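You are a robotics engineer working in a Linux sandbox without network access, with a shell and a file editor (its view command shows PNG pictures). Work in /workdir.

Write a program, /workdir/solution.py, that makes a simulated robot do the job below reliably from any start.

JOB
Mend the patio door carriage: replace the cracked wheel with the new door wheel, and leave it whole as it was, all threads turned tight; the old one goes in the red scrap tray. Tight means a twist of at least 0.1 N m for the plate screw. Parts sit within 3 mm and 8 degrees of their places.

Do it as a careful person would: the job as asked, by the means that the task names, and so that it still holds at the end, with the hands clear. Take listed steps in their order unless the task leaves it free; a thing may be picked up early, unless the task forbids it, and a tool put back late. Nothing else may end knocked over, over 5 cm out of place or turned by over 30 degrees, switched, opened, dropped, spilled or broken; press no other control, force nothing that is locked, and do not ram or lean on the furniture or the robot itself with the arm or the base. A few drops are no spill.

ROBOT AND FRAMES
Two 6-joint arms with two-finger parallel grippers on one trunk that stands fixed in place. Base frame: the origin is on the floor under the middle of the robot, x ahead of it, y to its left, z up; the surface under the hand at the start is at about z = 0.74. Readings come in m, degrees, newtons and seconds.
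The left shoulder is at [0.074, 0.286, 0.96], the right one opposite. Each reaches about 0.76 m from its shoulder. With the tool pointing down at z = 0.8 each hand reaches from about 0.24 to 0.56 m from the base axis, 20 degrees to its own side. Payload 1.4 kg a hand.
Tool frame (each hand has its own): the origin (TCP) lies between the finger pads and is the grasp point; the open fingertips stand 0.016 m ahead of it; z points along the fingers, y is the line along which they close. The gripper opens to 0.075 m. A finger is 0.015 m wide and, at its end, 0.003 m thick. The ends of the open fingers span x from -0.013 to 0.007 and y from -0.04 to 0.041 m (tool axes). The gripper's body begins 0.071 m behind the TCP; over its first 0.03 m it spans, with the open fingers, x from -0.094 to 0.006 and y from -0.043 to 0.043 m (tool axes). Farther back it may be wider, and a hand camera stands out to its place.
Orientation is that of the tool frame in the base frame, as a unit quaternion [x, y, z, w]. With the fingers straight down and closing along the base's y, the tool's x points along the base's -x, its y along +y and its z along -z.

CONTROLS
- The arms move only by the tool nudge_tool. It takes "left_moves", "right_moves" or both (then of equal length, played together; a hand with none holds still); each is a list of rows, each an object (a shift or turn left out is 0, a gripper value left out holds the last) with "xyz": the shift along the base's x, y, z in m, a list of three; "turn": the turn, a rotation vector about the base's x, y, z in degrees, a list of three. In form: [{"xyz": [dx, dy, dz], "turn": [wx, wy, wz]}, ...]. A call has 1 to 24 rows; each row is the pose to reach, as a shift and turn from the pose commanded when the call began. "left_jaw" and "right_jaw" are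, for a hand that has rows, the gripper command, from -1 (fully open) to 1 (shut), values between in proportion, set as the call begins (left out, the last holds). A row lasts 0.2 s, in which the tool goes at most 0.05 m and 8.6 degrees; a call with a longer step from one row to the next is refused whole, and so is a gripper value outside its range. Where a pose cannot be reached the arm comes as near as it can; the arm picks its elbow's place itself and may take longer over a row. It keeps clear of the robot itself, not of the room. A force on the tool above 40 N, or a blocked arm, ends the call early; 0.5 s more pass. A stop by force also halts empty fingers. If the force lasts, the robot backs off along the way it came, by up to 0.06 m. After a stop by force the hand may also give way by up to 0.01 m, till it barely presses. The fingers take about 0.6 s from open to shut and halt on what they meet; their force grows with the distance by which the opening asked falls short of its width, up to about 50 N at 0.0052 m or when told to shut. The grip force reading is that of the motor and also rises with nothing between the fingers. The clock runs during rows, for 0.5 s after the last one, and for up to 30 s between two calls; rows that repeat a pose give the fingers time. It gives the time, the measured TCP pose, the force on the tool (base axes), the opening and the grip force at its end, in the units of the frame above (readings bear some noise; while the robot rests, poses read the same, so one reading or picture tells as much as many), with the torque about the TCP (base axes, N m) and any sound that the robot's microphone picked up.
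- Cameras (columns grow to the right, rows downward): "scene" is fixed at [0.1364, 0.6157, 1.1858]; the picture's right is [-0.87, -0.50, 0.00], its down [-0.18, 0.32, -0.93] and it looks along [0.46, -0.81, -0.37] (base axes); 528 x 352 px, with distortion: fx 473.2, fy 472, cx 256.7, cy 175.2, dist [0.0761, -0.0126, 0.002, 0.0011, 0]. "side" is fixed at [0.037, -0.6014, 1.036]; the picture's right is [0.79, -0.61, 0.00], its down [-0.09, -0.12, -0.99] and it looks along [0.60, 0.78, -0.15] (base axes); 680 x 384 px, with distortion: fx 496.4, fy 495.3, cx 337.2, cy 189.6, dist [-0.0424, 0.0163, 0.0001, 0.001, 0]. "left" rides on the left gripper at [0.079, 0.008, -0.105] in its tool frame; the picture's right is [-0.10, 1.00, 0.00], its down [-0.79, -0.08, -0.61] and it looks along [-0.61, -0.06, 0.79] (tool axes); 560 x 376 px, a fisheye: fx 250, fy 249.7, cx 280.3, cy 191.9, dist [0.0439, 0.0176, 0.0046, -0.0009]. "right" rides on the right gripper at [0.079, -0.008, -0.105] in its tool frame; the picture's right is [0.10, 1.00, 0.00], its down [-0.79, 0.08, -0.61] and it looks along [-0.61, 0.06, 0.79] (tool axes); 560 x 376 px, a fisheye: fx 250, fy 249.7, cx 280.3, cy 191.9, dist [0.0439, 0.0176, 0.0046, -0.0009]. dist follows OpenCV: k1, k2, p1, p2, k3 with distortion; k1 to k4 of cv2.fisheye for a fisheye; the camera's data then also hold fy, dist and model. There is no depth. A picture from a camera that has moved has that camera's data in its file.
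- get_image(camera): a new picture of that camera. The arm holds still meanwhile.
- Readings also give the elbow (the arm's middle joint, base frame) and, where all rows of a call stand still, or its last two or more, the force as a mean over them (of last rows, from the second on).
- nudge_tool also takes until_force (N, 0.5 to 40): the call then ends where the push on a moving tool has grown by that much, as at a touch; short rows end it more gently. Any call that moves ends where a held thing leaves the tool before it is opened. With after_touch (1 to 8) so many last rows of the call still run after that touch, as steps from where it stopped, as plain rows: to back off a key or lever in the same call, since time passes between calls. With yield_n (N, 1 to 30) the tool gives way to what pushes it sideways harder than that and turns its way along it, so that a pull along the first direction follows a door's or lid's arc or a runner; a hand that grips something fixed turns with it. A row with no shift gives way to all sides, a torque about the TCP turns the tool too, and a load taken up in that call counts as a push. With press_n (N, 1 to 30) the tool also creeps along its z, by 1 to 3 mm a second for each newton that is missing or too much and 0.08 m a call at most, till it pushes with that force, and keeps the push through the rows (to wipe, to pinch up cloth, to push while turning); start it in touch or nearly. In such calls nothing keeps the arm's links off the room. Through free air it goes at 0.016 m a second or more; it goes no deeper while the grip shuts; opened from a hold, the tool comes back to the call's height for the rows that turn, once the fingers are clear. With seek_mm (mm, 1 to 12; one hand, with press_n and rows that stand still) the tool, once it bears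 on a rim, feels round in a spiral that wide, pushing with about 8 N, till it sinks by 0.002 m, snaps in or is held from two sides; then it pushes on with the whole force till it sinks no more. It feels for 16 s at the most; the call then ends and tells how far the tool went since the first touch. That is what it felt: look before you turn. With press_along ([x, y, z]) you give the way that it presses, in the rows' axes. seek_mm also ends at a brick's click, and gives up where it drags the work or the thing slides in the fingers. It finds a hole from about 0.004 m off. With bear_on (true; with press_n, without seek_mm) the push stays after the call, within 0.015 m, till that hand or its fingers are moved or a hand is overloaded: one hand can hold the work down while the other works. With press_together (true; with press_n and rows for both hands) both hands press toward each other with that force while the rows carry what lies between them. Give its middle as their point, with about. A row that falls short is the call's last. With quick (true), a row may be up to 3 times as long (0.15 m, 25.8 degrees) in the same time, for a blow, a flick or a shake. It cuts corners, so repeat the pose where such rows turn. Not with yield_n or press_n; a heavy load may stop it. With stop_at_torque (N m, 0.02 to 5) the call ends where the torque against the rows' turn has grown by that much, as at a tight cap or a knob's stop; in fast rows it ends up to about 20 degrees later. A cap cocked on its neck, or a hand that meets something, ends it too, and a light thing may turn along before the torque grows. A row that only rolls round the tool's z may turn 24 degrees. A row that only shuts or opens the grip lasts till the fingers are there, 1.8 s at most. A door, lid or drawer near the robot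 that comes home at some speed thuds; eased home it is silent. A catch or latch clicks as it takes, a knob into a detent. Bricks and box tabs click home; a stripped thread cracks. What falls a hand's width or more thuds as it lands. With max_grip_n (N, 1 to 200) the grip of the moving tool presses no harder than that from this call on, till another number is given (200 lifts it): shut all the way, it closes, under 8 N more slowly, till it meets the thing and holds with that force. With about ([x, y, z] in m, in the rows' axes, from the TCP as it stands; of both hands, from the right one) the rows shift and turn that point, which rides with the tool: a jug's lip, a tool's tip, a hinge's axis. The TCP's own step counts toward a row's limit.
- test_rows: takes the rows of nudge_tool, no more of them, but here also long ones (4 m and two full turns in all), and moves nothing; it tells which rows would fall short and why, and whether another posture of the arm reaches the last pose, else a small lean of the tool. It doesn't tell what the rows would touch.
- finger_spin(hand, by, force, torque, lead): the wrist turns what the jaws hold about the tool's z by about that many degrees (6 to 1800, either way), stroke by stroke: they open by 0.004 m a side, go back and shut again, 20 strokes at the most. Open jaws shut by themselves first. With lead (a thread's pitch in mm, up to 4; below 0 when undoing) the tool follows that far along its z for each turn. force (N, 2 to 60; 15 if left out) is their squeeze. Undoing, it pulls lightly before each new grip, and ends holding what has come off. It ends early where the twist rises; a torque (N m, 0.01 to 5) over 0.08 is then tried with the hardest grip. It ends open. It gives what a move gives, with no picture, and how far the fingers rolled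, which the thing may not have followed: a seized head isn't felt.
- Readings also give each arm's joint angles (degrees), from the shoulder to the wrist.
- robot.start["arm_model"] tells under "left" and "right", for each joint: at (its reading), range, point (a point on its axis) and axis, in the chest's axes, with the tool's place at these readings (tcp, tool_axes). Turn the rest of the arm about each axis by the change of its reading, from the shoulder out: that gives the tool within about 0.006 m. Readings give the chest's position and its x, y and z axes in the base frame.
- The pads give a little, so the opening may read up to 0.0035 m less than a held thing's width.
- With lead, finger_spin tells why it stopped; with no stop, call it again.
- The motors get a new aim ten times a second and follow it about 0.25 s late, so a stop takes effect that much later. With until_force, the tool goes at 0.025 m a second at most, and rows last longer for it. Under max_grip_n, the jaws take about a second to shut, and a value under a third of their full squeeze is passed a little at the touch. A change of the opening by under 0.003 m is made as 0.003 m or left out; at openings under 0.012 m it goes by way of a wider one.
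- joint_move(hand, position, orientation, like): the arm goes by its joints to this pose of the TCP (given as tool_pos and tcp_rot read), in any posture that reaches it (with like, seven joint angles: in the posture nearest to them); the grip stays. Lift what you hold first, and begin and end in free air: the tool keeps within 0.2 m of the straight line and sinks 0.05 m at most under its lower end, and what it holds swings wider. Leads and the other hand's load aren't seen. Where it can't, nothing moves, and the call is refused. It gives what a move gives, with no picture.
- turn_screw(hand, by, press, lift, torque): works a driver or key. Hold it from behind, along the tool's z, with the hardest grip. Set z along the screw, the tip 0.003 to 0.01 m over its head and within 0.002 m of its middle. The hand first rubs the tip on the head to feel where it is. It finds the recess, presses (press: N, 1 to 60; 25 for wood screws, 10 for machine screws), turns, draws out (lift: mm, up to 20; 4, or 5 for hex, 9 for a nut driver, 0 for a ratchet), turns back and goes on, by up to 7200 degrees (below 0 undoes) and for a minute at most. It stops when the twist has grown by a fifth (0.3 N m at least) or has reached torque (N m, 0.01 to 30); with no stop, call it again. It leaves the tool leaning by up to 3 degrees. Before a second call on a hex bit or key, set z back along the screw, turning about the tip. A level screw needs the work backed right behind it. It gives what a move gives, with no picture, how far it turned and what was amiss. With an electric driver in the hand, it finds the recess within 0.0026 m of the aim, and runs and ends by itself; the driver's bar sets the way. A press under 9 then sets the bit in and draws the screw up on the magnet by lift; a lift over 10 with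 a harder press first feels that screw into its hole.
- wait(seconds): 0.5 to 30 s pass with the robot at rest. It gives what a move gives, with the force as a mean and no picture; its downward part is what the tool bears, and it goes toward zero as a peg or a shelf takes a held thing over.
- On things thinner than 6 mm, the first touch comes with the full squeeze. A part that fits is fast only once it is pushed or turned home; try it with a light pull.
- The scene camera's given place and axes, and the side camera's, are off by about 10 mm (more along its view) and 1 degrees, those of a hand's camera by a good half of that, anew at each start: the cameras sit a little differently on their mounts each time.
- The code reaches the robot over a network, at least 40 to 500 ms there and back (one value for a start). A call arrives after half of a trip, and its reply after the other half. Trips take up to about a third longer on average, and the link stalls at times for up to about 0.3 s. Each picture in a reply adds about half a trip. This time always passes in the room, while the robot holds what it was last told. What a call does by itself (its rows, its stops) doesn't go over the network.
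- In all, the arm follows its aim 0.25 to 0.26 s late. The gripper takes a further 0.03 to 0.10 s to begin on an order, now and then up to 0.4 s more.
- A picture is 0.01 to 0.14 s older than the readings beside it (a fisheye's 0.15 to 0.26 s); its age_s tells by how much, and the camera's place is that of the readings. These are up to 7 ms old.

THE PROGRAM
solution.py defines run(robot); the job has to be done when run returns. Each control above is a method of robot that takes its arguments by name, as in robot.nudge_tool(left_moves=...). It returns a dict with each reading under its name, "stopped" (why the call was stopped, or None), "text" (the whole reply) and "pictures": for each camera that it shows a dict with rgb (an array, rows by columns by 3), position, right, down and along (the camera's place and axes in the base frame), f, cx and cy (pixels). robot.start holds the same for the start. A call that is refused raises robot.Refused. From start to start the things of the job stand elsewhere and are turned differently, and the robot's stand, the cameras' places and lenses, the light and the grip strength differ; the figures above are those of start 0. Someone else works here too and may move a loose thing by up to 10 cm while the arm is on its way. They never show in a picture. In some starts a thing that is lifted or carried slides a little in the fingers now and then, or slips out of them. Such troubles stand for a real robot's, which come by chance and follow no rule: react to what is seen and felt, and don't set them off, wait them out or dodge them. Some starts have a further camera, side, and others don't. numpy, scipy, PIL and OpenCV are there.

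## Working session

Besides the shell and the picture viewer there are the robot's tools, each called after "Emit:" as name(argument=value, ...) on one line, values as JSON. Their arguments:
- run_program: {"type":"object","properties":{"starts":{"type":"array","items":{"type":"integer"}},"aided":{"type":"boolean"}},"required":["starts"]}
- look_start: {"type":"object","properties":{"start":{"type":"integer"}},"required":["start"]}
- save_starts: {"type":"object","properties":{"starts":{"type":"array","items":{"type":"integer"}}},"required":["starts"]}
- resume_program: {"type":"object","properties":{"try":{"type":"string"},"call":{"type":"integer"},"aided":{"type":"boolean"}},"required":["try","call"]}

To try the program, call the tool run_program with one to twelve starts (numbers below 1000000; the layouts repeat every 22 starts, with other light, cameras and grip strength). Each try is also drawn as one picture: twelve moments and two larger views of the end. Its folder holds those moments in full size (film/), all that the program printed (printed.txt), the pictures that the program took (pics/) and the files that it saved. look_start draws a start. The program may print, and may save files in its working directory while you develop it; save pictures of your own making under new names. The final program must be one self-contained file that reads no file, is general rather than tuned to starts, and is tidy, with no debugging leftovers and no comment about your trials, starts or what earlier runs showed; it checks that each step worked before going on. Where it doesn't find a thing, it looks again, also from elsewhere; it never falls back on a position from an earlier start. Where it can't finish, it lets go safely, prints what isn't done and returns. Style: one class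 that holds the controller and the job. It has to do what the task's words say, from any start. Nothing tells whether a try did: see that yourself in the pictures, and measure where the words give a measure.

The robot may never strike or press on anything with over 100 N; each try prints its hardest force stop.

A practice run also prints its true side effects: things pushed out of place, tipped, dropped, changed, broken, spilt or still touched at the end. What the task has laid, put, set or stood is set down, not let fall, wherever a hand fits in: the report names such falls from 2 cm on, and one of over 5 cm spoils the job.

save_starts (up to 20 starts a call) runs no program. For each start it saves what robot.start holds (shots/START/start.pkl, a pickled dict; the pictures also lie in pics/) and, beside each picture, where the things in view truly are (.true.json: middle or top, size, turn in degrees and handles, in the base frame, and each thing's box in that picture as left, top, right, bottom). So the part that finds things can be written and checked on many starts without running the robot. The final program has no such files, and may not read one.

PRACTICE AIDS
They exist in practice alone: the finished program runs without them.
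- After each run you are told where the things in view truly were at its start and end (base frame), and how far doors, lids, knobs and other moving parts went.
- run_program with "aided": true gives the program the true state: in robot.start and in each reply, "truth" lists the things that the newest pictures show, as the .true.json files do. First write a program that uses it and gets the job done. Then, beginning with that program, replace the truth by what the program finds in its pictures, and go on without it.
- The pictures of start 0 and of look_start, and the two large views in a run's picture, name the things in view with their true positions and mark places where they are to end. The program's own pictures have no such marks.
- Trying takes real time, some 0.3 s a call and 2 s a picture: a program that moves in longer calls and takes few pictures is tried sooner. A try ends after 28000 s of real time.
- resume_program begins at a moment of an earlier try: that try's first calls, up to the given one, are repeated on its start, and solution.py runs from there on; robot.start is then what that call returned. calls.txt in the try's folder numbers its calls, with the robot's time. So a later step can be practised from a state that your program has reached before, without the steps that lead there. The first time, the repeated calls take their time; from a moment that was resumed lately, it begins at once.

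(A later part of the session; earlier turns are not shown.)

Emit:
run_program(starts=[121,122,123,124,125,126,127,128,129,130])

```text
start 121: the program ran to its end; ended at 881 s after 398 calls; force stops 0; side effects: none; picture: runs/093_start121/film.png
truly, at the start (base frame, m): door wheel middle [0.487, 0.081, 0.748], turned -7.0 degrees; door wheel middle [0.484, -0.14, 0.764], turned -90.0 degrees; side plate middle [0.49, -0.1, 0.788], turned -90.0 degrees; plate screw middle [0.49, -0.006, 0.782], turned -90.0 degrees; plate screw middle [0.49, -0.194, 0.782], turned -90.0 degrees; cracked wheel middle [0.484, -0.06, 0.764], turned -90.0 degrees; red scrap tray top [0.633, 0.03, 0.744], turned -42.0 degrees; carriage body middle [0.49, -0.1, 0.767], turned -90.0 degrees; electric cross screwdriver middle [0.619, -0.316, 0.899], turned -80.0 degrees; way bar (green end pushed in: it drives in; red: o middle [0.614, -0.317, 0.848], slid to 0.005 (shut -0.005, open 0.005); electric cross screwdriver shaft middle [0.619, -0.316, 0.795], turned to -0.0 degrees (shut 0.0, open 360.0); tool block middle [0.62, -0.316, 0.775], turned -80.0 degrees; scrap tray middle [0.633, 0.03, 0.754], turned -132.0 degrees
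truly, at the end (base frame, m): door wheel middle [0.484, -0.06, 0.764], turned -33.0 degrees; door wheel middle [0.484, -0.14, 0.764], turned -90.0 degrees; side plate middle [0.489, -0.1, 0.788], turned -90.0 degrees; plate screw middle [0.49, -0.006, 0.782], turned 67.0 degrees; plate screw middle [0.49, -0.194, 0.782], turned 39.0 degrees; cracked wheel middle [0.628, 0.031, 0.752], turned -125.0 degrees; red scrap tray top [0.633, 0.03, 0.744], turned -42.0 degrees; electric cross screwdriver middle [0.618, -0.314, 0.899], turned -69.0 degrees; way bar (green end pushed in: it drives in; red: o middle [0.614, -0.317, 0.848], slid to 0.005 (shut -0.005, open 0.005); electric cross screwdriver shaft middle [0.619, -0.316, 0.795], turned to 7054.9 degrees (shut 0.0, open 360.0); carriage body middle [0.49, -0.1, 0.767], turned -90.0 degrees; tool block middle [0.62, -0.316, 0.775], turned -80.0 degrees
truly, parts that move: way bar (green end pushed in: it drives in; red: o slides from -5 (shut) to 5 (open) mm: 5 at the start, -5 to 5 on the way, 5 at the end; electric cross screwdriver shaft turns from 0 (shut) to 360 (open) degrees: -0 at the start, -0 to 10201.9 on the way, 7054.9 at the end
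The carriage is mended.

start 122: the program ran to its end; ended at 1151 s after 531 calls; force stops 0; side effects: none; picture: runs/093_start122/film.png
truly, at the start (base frame, m): door wheel middle [0.63, -0.015, 0.748], turned -135.0 degrees; door wheel middle [0.484, -0.14, 0.764], turned -90.0 degrees; side plate middle [0.49, -0.1, 0.788], turned -90.0 degrees; plate screw middle [0.49, -0.006, 0.782], turned -90.0 degrees; plate screw middle [0.49, -0.194, 0.782], turned -90.0 degrees; cracked wheel middle [0.484, -0.06, 0.764], turned -90.0 degrees; red scrap tray top [0.527, 0.141, 0.744], turned -25.0 degrees; electric cross screwdriver middle [0.56, -0.378, 0.899], turned -105.0 degrees; carriage body middle [0.49, -0.1, 0.767], turned -90.0 degrees; way bar (green end pushed in: it drives in; red: o middle [0.556, -0.377, 0.848], slid to 0.005 (shut -0.005, open 0.005); scrap tray middle [0.527, 0.141, 0.754], turned -115.0 degrees; electric cross screwdriver shaft middle [0.561, -0.379, 0.795], turned to -0.0 degrees (shut 0.0, open 360.0); tool block middle [0.561, -0.379, 0.775], turned -105.0 degrees
truly, at the end (base frame, m): door wheel middle [0.484, -0.06, 0.764], turned -161.0 degrees; door wheel middle [0.484, -0.14, 0.764], turned -91.0 degrees; side plate middle [0.489, -0.101, 0.788], turned -90.0 degrees; plate screw middle [0.49, -0.006, 0.782], turned -113.0 degrees; plate screw middle [0.49, -0.194, 0.782], turned -104.0 degrees; cracked wheel middle [0.526, 0.142, 0.752], turned -120.0 degrees; red scrap tray top [0.527, 0.141, 0.744], turned -25.0 degrees; electric cross screwdriver middle [0.561, -0.38, 0.899], turned -105.0 degrees; way bar (green end pushed in: it drives in; red: o middle [0.556, -0.378, 0.848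], slid to 0.005 (shut -0.005, open 0.005); electric cross screwdriver shaft middle [0.561, -0.379, 0.795], turned to 7395.8 degrees (shut 0.0, open 360.0); tool block middle [0.561, -0.379, 0.775], turned -105.0 degrees; carriage body middle [0.49, -0.1, 0.767], turned -90.0 degrees; scrap tray middle [0.527, 0.141, 0.754], turned -115.0 degrees
truly, parts that move: way bar (green end pushed in: it drives in; red: o slides from -5 (shut) to 5 (open) mm: 5 at the start, -5 to 5 on the way, 5 at the end; electric cross screwdriver shaft turns from 0 (shut) to 360 (open) degrees: -0 at the start, -0 to 10593.7 on the way, 7395.8 at the end
Trying again: the spacer is not where it was.
Trying again: the bit missed the recess.
The carriage is mended.

start 123: the program ran to its end; ended at 1084 s after 469 calls; force stops 0; side effects: none; picture: runs/093_start123/film.png
truly, at the start (base frame, m): door wheel middle [0.391, 0.006, 0.748], turned 1.0 degrees; door wheel middle [0.484, -0.14, 0.764], turned -90.0 degrees; side plate middle [0.49, -0.1, 0.788], turned -90.0 degrees; plate screw middle [0.49, -0.006, 0.782], turned -90.0 degrees; plate screw middle [0.49, -0.194, 0.782], turned -90.0 degrees; cracked wheel middle [0.484, -0.06, 0.764], turned -90.0 degrees; red scrap tray top [0.608, 0.112, 0.744], turned 3.0 degrees; electric cross screwdriver middle [0.525, -0.304, 0.899], turned -58.0 degrees; way bar (green end pushed in: it drives in; red: o middle [0.521, -0.306, 0.848], slid to 0.005 (shut -0.005, open 0.005); carriage body middle [0.49, -0.1, 0.767], turned -90.0 degrees; electric cross screwdriver shaft middle [0.526, -0.303, 0.795], turned to -0.0 degrees (shut 0.0, open 360.0); tool block middle [0.526, -0.303, 0.775],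 turned -58.0 degrees; scrap tray middle [0.608, 0.112, 0.754], turned -87.0 degrees
truly, at the end (base frame, m): door wheel middle [0.484, -0.06, 0.764], turned -30.0 degrees; door wheel middle [0.483, -0.14, 0.764], turned -90.0 degrees; side plate middle [0.489, -0.1, 0.788], turned -90.0 degrees; plate screw middle [0.49, -0.006, 0.782], turned -104.0 degrees; plate screw middle [0.49, -0.194, 0.782], turned 148.0 degrees; cracked wheel middle [0.609, 0.112, 0.752], turned -120.0 degrees; red scrap tray top [0.608, 0.112, 0.744], turned 3.0 degrees; electric cross screwdriver middle [0.529, -0.304, 0.899], turned -58.0 degrees; way bar (green end pushed in: it drives in; red: o middle [0.523, -0.306, 0.849], slid to 0.005 (shut -0.005, open 0.005); electric cross screwdriver shaft middle [0.526, -0.303, 0.795], turned to 7420.7 degrees (shut 0.0, open 360.0); tool block middle [0.526, -0.303, 0.775], turned -58.0 degrees; carriage body middle [0.49, -0.1, 0.767], turned -90.0 degrees
truly, parts that move: way bar (green end pushed in: it drives in; red: o slides from -5 (shut) to 5 (open) mm: 5 at the start, -5 to 5 on the way, 5 at the end; electric cross screwdriver shaft turns from 0 (shut) to 360 (open) degrees: -0 at the start, -0 to 10474.6 on the way, 7420.7 at the end
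Trying again: the bit missed the recess.
The carriage is mended.

start 124: the program ran to its end; ended at 682 s after 274 calls; force stops 0; side effects: none; picture: runs/093_start124/film.png
truly, at the start (base frame, m): door wheel middle [0.358, -0.114, 0.748], turned 20.0 degrees; door wheel middle [0.484, -0.14, 0.764], turned -90.0 degrees; side plate middle [0.49, -0.1, 0.788], turned -90.0 degrees; plate screw middle [0.49, -0.006, 0.782], turned -90.0 degrees; plate screw middle [0.49, -0.194, 0.782], turned -90.0 degrees; cracked wheel middle [0.484, -0.06, 0.764], turned -90.0 degrees; red scrap tray top [0.622, 0.124, 0.744], turned -19.0 degrees; electric cross screwdriver middle [0.538, -0.317, 0.899], turned -94.0 degrees; way bar (green end pushed in: it drives in; red: o middle [0.533, -0.317, 0.848], slid to 0.005 (shut -0.005, open 0.005); carriage body middle [0.49, -0.1, 0.767], turned -90.0 degrees; electric cross screwdriver shaft middle [0.538, -0.317, 0.795], turned to -0.0 degrees (shut 0.0, open 360.0); tool block middle [0.539, -0.317, 0.775], turned -94.0 degrees; leaflet middle [0.755, -0.211, 0.873], turned -93.0 degrees; scrap tray middle [0.622, 0.124, 0.754], turned -109.0 degrees
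truly, at the end (base frame, m): door wheel middle [0.483, -0.061, 0.764], turned -1.0 degrees; spacer ring middle [0.481, -0.06, 0.783], turned -90.0 degrees; door wheel middle [0.484, -0.14, 0.764], turned -90.0 degrees; spacer ring middle [0.484, -0.14, 0.775], turned -90.0 degrees; side plate middle [0.311, -0.271, 0.749], turned -90.0 degrees; plate screw middle [0.311, -0.176, 0.748], turned 82.0 degrees; plate screw middle [0.311, -0.364, 0.748], turned 125.0 degrees; cracked wheel middle [0.622, 0.124, 0.752], turned -117.0 degrees; red scrap tray top [0.622, 0.124, 0.744], turned -19.0 degrees; electric cross screwdriver middle [0.541, -0.318, 0.899], turned -94.0 degrees; way bar (green end pushed in: it drives in; red: o middle [0.545, -0.318, 0.848], slid to -0.005 (shut -0.005, open 0.005); electric cross screwdriver shaft middle [0.538, -0.318, 0.795], turned to 10500.6 degrees (shut 0.0, open 360.0); tool block middle [0.538, -0.317, 0.775], turned -94.0 degrees; carriage body middle [0.49, -0.1, 0.767], turned -90.0 degrees
truly, parts that move: way bar (green end pushed in: it drives in; red: o slides from -5 (shut) to 5 (open) mm: 5 at the start, -5 to 5 on the way, -5 at the end; electric cross screwdriver shaft turns from 0 (shut) to 360 (open) degrees: -0 at the start, -0 to 10500.6 on the way, 10500.6 at the end
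Trying again: the spacer doesn't sit on its seat.
Trying again: the spacer is not where it was.
Stopping: the spacer is nowhere to be seen. Not done: fit the spacer, fit the plate, tighten the plate's screws, put the driver back.

start 125: the program ran to its end; ended at 1030 s after 393 calls; force stops 0; side effects: none; picture: runs/093_start125/film.png
truly, at the start (base frame, m): door wheel middle [0.395, -0.035, 0.748], turned 60.0 degrees; door wheel middle [0.484, -0.09, 0.764], turned -90.0 degrees; side plate middle [0.49, -0.05, 0.788], turned -90.0 degrees; plate screw middle [0.49, 0.044, 0.782], turned -90.0 degrees; cracked wheel middle [0.484, -0.01, 0.764], turned -90.0 degrees; red scrap tray top [0.494, 0.175, 0.744], turned 77.0 degrees; electric cross screwdriver middle [0.433, -0.301, 0.899], turned -89.0 degrees; way bar (green end pushed in: it drives in; red: o middle [0.429, -0.301, 0.848], slid to 0.005 (shut -0.005, open 0.005); electric cross screwdriver shaft middle [0.434, -0.301, 0.795], turned to -0.0 degrees (shut 0.0, open 360.0); scrap tray middle [0.494, 0.175, 0.754], turned -13.0 degrees; tool block middle [0.434, -0.301, 0.775], turned -89.0 degrees; carriage body middle [0.49, -0.05, 0.767], turned -90.0 degrees
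truly, at the end (base frame, m): door wheel middle [0.485, -0.01, 0.764], turned 38.0 degrees; door wheel middle [0.484, -0.09, 0.764], turned -89.0 degrees; side plate middle [0.489, -0.051, 0.788], turned -90.0 degrees; plate screw middle [0.49, 0.044, 0.782], turned 91.0 degrees; plate screw middle [0.49, -0.144, 0.782], turned 82.0 degrees; cracked wheel middle [0.493, 0.177, 0.752], turned -121.0 degrees; red scrap tray top [0.494, 0.175, 0.744], turned 77.0 degrees; electric cross screwdriver middle [0.436, -0.302, 0.899], turned -89.0 degrees; way bar (green end pushed in: it drives in; red: o middle [0.43, -0.302, 0.849], slid to 0.005 (shut -0.005, open 0.005); electric cross screwdriver shaft middle [0.434, -0.301, 0.795], turned to 10582.3 degrees (shut 0.0, open 360.0); tool block middle [0.434, -0.301, 0.775], turned -89.0 degrees; scrap tray middle [0.494, 0.175, 0.754], turned -13.0 degrees
truly, parts that move: way bar (green end pushed in: it drives in; red: o slides from -5 (shut) to 5 (open) mm: 5 at the start, -5 to 5 on the way, 5 at the end; electric cross screwdriver shaft turns from 0 (shut) to 360 (open) degrees: -0 at the start, -0 to 13696 on the way, 10582.3 at the end
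Trying again: the cracked wheel slipped out of the fingers.
The carriage is mended.

start 126: the program ran to its end; ended at 958 s after 395 calls; force stops 0; side effects: none; picture: runs/093_start126/film.png
truly, at the start (base frame, m): door wheel middle [0.373, -0.005, 0.748], turned -124.0 degrees; door wheel middle [0.484, -0.04, 0.764], turned -90.0 degrees; side plate middle [0.49, 0.0, 0.788], turned -90.0 degrees; plate screw middle [0.49, 0.094, 0.782], turned -90.0 degrees; plate screw middle [0.49, -0.094, 0.782], turned -90.0 degrees; cracked wheel middle [0.484, 0.04, 0.764], turned -90.0 degrees; red scrap tray top [0.62, 0.088, 0.744], turned -3.0 degrees; carriage body middle [0.49, 0.0, 0.767], turned -90.0 degrees; electric cross screwdriver middle [0.46, -0.232, 0.899], turned -63.0 degrees; way bar (green end pushed in: it drives in; red: o middle [0.455, -0.234, 0.848], slid to 0.005 (shut -0.005, open 0.005); electric cross screwdriver shaft middle [0.46, -0.231, 0.795], turned to -0.0 degrees (shut 0.0, open 360.0); tool block middle [0.46, -0.231, 0.775], turned -63.0 degrees; scrap tray middle [0.62, 0.088, 0.754], turned -93.0 degrees
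truly, at the end (base frame, m): door wheel middle [0.484, 0.04, 0.764], turned -164.0 degrees; door wheel middle [0.484, -0.04, 0.764], turned -90.0 degrees; side plate middle [0.49, 0.0, 0.788], turned -90.0 degrees; plate screw middle [0.49, 0.094, 0.782], turned -5.0 degrees; plate screw middle [0.49, -0.094, 0.782], turned -41.0 degrees; cracked wheel middle [0.626, 0.086, 0.752], turned -118.0 degrees; red scrap tray top [0.62, 0.088, 0.744], turned -3.0 degrees; electric cross screwdriver middle [0.461, -0.23, 0.899], turned -63.0 degrees; way bar (green end pushed in: it drives in; red: o middle [0.456, -0.233, 0.849], slid to 0.005 (shut -0.005, open 0.005); electric cross screwdriver shaft middle [0.46, -0.231, 0.795], turned to 8410.5 degrees (shut 0.0, open 360.0); tool block middle [0.46, -0.231, 0.775], turned -63.0 degrees
truly, parts that move: way bar (green end pushed in: it drives in; red: o slides from -5 (shut) to 5 (open) mm: 5 at the start, -5 to 5 on the way, 5 at the end; electric cross screwdriver shaft turns from 0 (shut) to 360 (open) degrees: -0 at the start, -0 to 11597.8 on the way, 8410.5 at the end
The carriage is mended.

start 127: the program ran to its end; ended at 1658 s after 681 calls; force stops 0; side effects: none; picture: runs/093_start127/film.png
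truly, at the start (base frame, m): door wheel middle [0.457, -0.181, 0.748], turned -127.0 degrees; door wheel middle [0.534, -0.24, 0.764], turned -90.0 degrees; side plate middle [0.54, -0.2, 0.788], turned -90.0 degrees; plate screw middle [0.54, -0.106, 0.782], turned -90.0 degrees; plate screw middle [0.54, -0.294, 0.782], turned -90.0 degrees; cracked wheel middle [0.534, -0.16, 0.764], turned -90.0 degrees; red scrap tray top [0.493, 0.01, 0.744], turned 129.0 degrees; scrap tray middle [0.493, 0.01, 0.754], turned 39.0 degrees; carriage body middle [0.54, -0.2, 0.767], turned -90.0 degrees; electric cross screwdriver middle [0.648, -0.413, 0.899], turned -72.0 degrees; way bar (green end pushed in: it drives in; red: o middle [0.644, -0.415, 0.848], slid to 0.005 (shut -0.005, open 0.005); electric cross screwdriver shaft middle [0.649, -0.413, 0.795], turned to -0.0 degrees (shut 0.0, open 360.0); tool block middle [0.649, -0.413, 0.775], turned -72.0 degrees
truly, at the end (base frame, m): door wheel middle [0.533, -0.16, 0.764], turned -136.0 degrees; door wheel middle [0.533, -0.24, 0.764], turned -90.0 degrees; side plate middle [0.54, -0.199, 0.788], turned -91.0 degrees; plate screw middle [0.54, -0.106, 0.786], turned -87.0 degrees; plate screw middle [0.506, -0.291, 0.756], turned -125.0 degrees; cracked wheel middle [0.495, 0.01, 0.752], turned -63.0 degrees; red scrap tray top [0.493, 0.01, 0.744], turned 129.0 degrees; electric cross screwdriver middle [0.647, -0.414, 0.899], turned -72.0 degrees; carriage body middle [0.54, -0.2, 0.767], turned -90.0 degrees; way bar (green end pushed in: it drives in; red: o middle [0.653, -0.412, 0.849], slid to -0.005 (shut -0.005, open 0.005); electric cross screwdriver shaft middle [0.65, -0.413, 0.795], turned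 to 11447.6 degrees (shut 0.0, open 360.0)
truly, parts that move: way bar (green end pushed in: it drives in; red: o slides from -5 (shut) to 5 (open) mm: 5 at the start, -5 to 5 on the way, -5 at the end; electric cross screwdriver shaft turns from 0 (shut) to 360 (open) degrees: -0 at the start, -0 to 11447.6 on the way, 11447.6 at the end
Trying again: the bit missed the recess.
Trying again: the bit missed the recess.
Trying again: the bit missed the recess.
Trying again: the driver doesn't go into its hole.
Stopping: the screw is nowhere to be seen. Not done: tighten the plate's screws, put the driver back.

start 128: the program ran to its end; ended at 816 s after 377 calls; force stops 0; side effects: none; picture: runs/093_start128/film.png
truly, at the start (base frame, m): door wheel middle [0.374, -0.301, 0.748], turned 32.0 degrees; door wheel middle [0.484, -0.19, 0.764], turned -90.0 degrees; side plate middle [0.49, -0.15, 0.788], turned -90.0 degrees; plate screw middle [0.49, -0.056, 0.782], turned -90.0 degrees; plate screw middle [0.49, -0.244, 0.782], turned -90.0 degrees; cracked wheel middle [0.484, -0.11, 0.764], turned -90.0 degrees; red scrap tray top [0.621, -0.002, 0.744], turned -3.0 degrees; electric cross screwdriver middle [0.597, -0.351, 0.899], turned -83.0 degrees; carriage body middle [0.49, -0.15, 0.767], turned -90.0 degrees; way bar (green end pushed in: it drives in; red: o middle [0.593, -0.352, 0.848], slid to 0.005 (shut -0.005, open 0.005); electric cross screwdriver shaft middle [0.598, -0.351, 0.795], turned to -0.0 degrees (shut 0.0, open 360.0); tool block middle [0.598, -0.351, 0.775], turned -83.0 degrees; scrap tray middle [0.621, -0.002, 0.754], turned -93.0 degrees
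truly, at the end (base frame, m): door wheel middle [0.483, -0.111, 0.764], turned 30.0 degrees; door wheel middle [0.483, -0.19, 0.764], turned -90.0 degrees; side plate middle [0.489, -0.151, 0.788], turned -90.0 degrees; plate screw middle [0.49, -0.056, 0.782], turned 147.0 degrees; plate screw middle [0.49, -0.244, 0.782], turned 11.0 degrees; cracked wheel middle [0.625, 0.0, 0.752], turned -62.0 degrees; red scrap tray top [0.621, -0.002, 0.744], turned -3.0 degrees; electric cross screwdriver middle [0.6, -0.353, 0.899], turned -69.0 degrees; way bar (green end pushed in: it drives in; red: o middle [0.595, -0.354, 0.848], slid to 0.005 (shut -0.005, open 0.005); electric cross screwdriver shaft middle [0.599, -0.352, 0.795], turned to 7297.6 degrees (shut 0.0, open 360.0); carriage body middle [0.49, -0.15, 0.767], turned -90.0 degrees; tool block middle [0.599, -0.351, 0.775], turned -82.0 degrees
truly, parts that move: way bar (green end pushed in: it drives in; red: o slides from -5 (shut) to 5 (open) mm: 5 at the start, -5 to 5 on the way, 5 at the end; electric cross screwdriver shaft turns from 0 (shut) to 360 (open) degrees: -0 at the start, -0 to 10539.2 on the way, 7297.6 at the end
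The carriage is mended.

start 129: the program ran to its end; ended at 3913 s after 1569 calls; force stops 0; side effects: none; picture: runs/093_start129/film.png
truly, at the start (base frame, m): door wheel middle [0.306, -0.152, 0.748], turned -177.0 degrees; door wheel middle [0.434, -0.24, 0.764], turned -90.0 degrees; side plate middle [0.44, -0.2, 0.788], turned -90.0 degrees; plate screw middle [0.44, -0.106, 0.782], turned -90.0 degrees; plate screw middle [0.44, -0.294, 0.782], turned -90.0 degrees; cracked wheel middle [0.434, -0.16, 0.764], turned -90.0 degrees; red scrap tray top [0.563, -0.115, 0.744], turned 174.0 degrees; electric cross screwdriver middle [0.457, -0.454, 0.899], turned -109.0 degrees; way bar (green end pushed in: it drives in; red: o middle [0.453, -0.453, 0.848], slid to 0.005 (shut -0.005, open 0.005); electric cross screwdriver shaft middle [0.458, -0.454, 0.795], turned to -0.0 degrees (shut 0.0, open 360.0); tool block middle [0.458, -0.454, 0.775], turned -109.0 degrees; carriage body middle [0.44, -0.2, 0.767], turned -90.0 degrees; scrap tray middle [0.563, -0.115, 0.754], turned 84.0 degrees
truly, at the end (base frame, m): door wheel middle [0.433, -0.16, 0.764], turned 159.0 degrees; door wheel middle [0.433, -0.24, 0.764], turned -90.0 degrees; side plate middle [0.424, -0.197, 0.799], turned -99.0 degrees; plate screw middle [0.439, -0.106, 0.783], turned -73.0 degrees; plate screw middle [0.41, -0.289, 0.803], turned 86.0 degrees; cracked wheel middle [0.563, -0.115, 0.752], turned -79.0 degrees; red scrap tray top [0.563, -0.115, 0.744], turned 174.0 degrees; electric cross screwdriver middle [0.457, -0.451, 0.899], turned -109.0 degrees; way bar (green end pushed in: it drives in; red: o middle [0.451, -0.45, 0.849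], slid to 0.005 (shut -0.005, open 0.005); electric cross screwdriver shaft middle [0.455, -0.453, 0.795], turned to 11050.2 degrees (shut 0.0, open 360.0); tool block middle [0.455, -0.453, 0.775], turned -108.0 degrees; carriage body middle [0.44, -0.2, 0.767], turned -90.0 degrees
truly, parts that move: way bar (green end pushed in: it drives in; red: o slides from -5 (shut) to 5 (open) mm: 5 at the start, -5 to 5 on the way, 5 at the end; electric cross screwdriver shaft turns from 0 (shut) to 360 (open) degrees: -0 at the start, -0 to 11954.5 on the way, 11050.2 at the end
Trying again: the screw slipped out of the fingers.
Trying again: the arm stopped early: out of reach.
Trying again: the bit missed the recess.
Trying again: the bit missed the recess.
Trying again: the bit missed the recess.
Trying again: the bit missed the recess.
Trying again: the bit missed the recess.
Trying again: the bit missed the recess.
Trying again: the bit missed the recess.
Trying again: the bit missed the recess.
Trying again: the bit missed the recess.
Trying again: the bit missed the recess.
Stopping: the bit missed the recess. Not done: tighten the plate's screws, put the driver back.

start 130: the program ran to its end; ended at 979 s after 445 calls; force stops 0; side effects: none; picture: runs/093_start130/film.png
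truly, at the start (base frame, m): door wheel middle [0.513, 0.181, 0.748], turned -84.0 degrees; door wheel middle [0.484, -0.04, 0.764], turned -90.0 degrees; side plate middle [0.49, 0.0, 0.788], turned -90.0 degrees; plate screw middle [0.49, 0.094, 0.782], turned -90.0 degrees; plate screw middle [0.49, -0.094, 0.782], turned -90.0 degrees; cracked wheel middle [0.484, 0.04, 0.764], turned -90.0 degrees; red scrap tray top [0.606, 0.066, 0.744], turned 90.0 degrees; electric cross screwdriver middle [0.558, -0.268, 0.899], turned -81.0 degrees; way bar (green end pushed in: it drives in; red: o middle [0.553, -0.268, 0.848], slid to 0.005 (shut -0.005, open 0.005); carriage body middle [0.49, 0.0, 0.767], turned -90.0 degrees; electric cross screwdriver shaft middle [0.558, -0.268, 0.795], turned to -0.0 degrees (shut 0.0, open 360.0); tool block middle [0.559, -0.268, 0.775], turned -81.0 degrees; scrap tray middle [0.606, 0.066, 0.754], turned 0.0 degrees
truly, at the end (base frame, m): door wheel middle [0.484, 0.039, 0.764], turned -159.0 degrees; door wheel middle [0.484, -0.04, 0.764], turned -90.0 degrees; side plate middle [0.489, -0.001, 0.788], turned -90.0 degrees; plate screw middle [0.49, 0.094, 0.782], turned 40.0 degrees; plate screw middle [0.49, -0.094, 0.782], turned -137.0 degrees; cracked wheel middle [0.608, 0.065, 0.752], turned -143.0 degrees; red scrap tray top [0.606, 0.066, 0.744], turned 90.0 degrees; electric cross screwdriver middle [0.56, -0.268, 0.899], turned -81.0 degrees; way bar (green end pushed in: it drives in; red: o middle [0.555, -0.268, 0.849], slid to 0.005 (shut -0.005, open 0.005); electric cross screwdriver shaft middle [0.558, -0.268, 0.795], turned to 7286.9 degrees (shut 0.0, open 360.0); tool block middle [0.558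, -0.268, 0.775], turned -81.0 degrees
truly, parts that move: way bar (green end pushed in: it drives in; red: o slides from -5 (shut) to 5 (open) mm: 5 at the start, -5 to 5 on the way, 5 at the end; electric cross screwdriver shaft turns from 0 (shut) to 360 (open) degrees: -0 at the start, -0 to 10436.8 on the way, 7286.9 at the end
Trying again: the new wheel is not where it was.
The carriage is mended.
```

```bash
cd /workdir && wc -l src/*.py && ls runs/093_start124 runs/093_start124/pics | head -80
```

```text
    85 src/a_geom.py
   286 src/b_vision.py
    52 src/c_arm.py
   197 src/d_shapes.py
   567 src/e_control.py
   729 src/f_job.py
  1916 total
runs/093_start124:
calls.txt
film
film.png
pics
printed.txt
solution.py

runs/093_start124/pics:
000_left.json
000_left.png
000_right.json
000_right.png
000_scene.json
000_scene.png
000_side.json
000_side.png
004_right.json
004_right.png
006_right.json
006_right.png
009_right.json
009_right.png
012_right.json
012_right.png
015_right.json
015_right.png
018_right.json
018_right.png
022_left.json
022_left.png
025_left.json
025_left.png
031_right.json
031_right.png
034_right.json
034_right.png
043_right.json
043_right.png
048_left.json
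048_left.png
057_left.json
057_left.png
063_right.json
063_right.png
067_left.json
067_left.png
068_right.json
068_right.png
072_left.json
072_left.png
073_right.json
073_right.png
078_left.json
078_left.png
079_right.json
079_right.png
090_left.json
090_left.png
091_right.json
091_right.png
098_right.json
098_right.png
102_left.json
102_left.png
103_right.json
103_right.png
105_left.json
105_left.png
106_right.json
106_right.png
111_left.json
111_left.png
112_right.json
112_right.png
122_left.json
122_left.png
123_right.json
123_right.png
131_right.json
```

View /workdir/runs/093_start124/film.png

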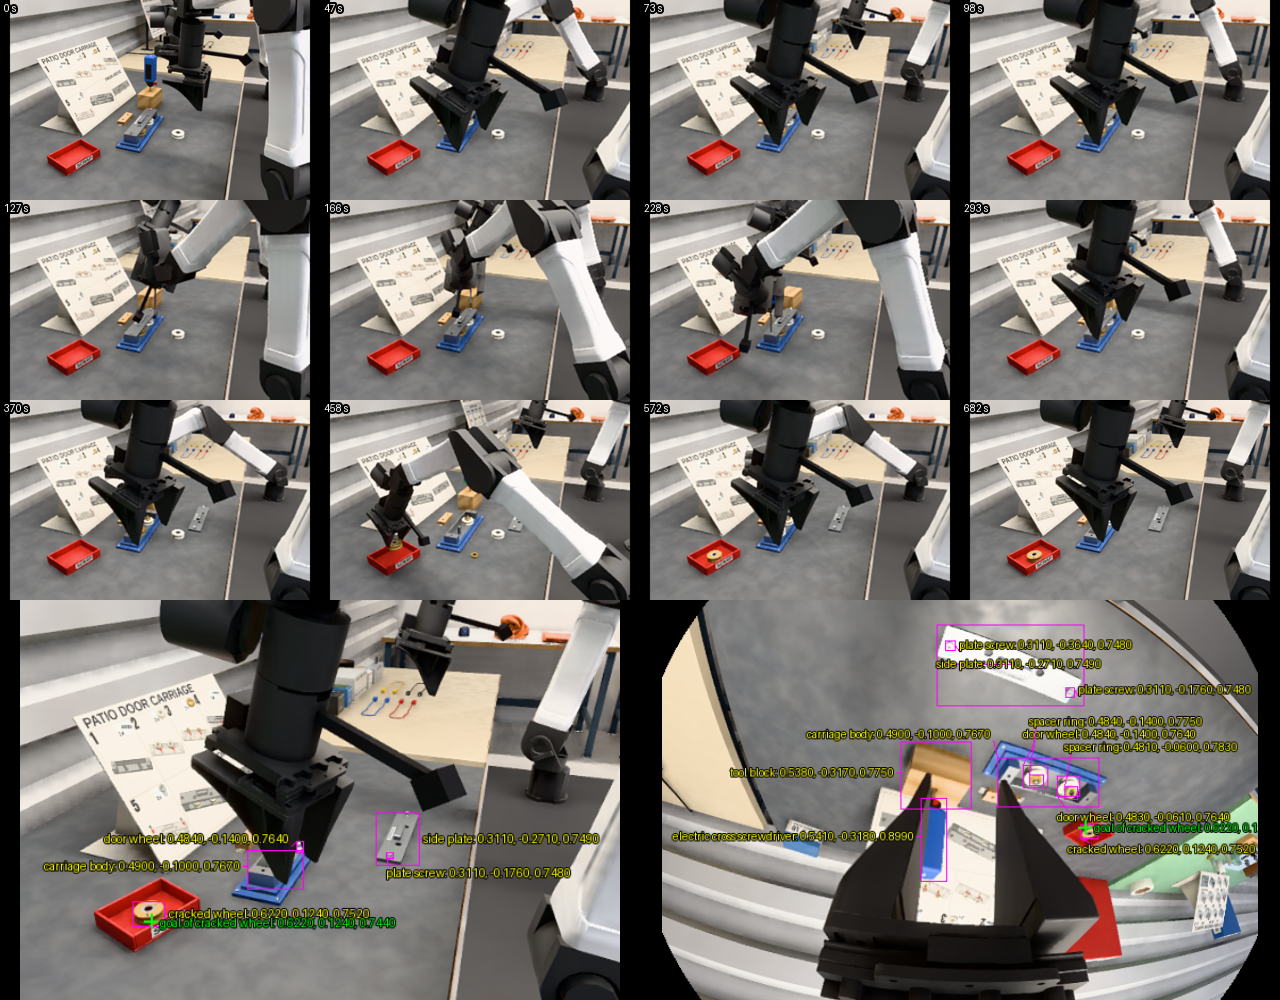

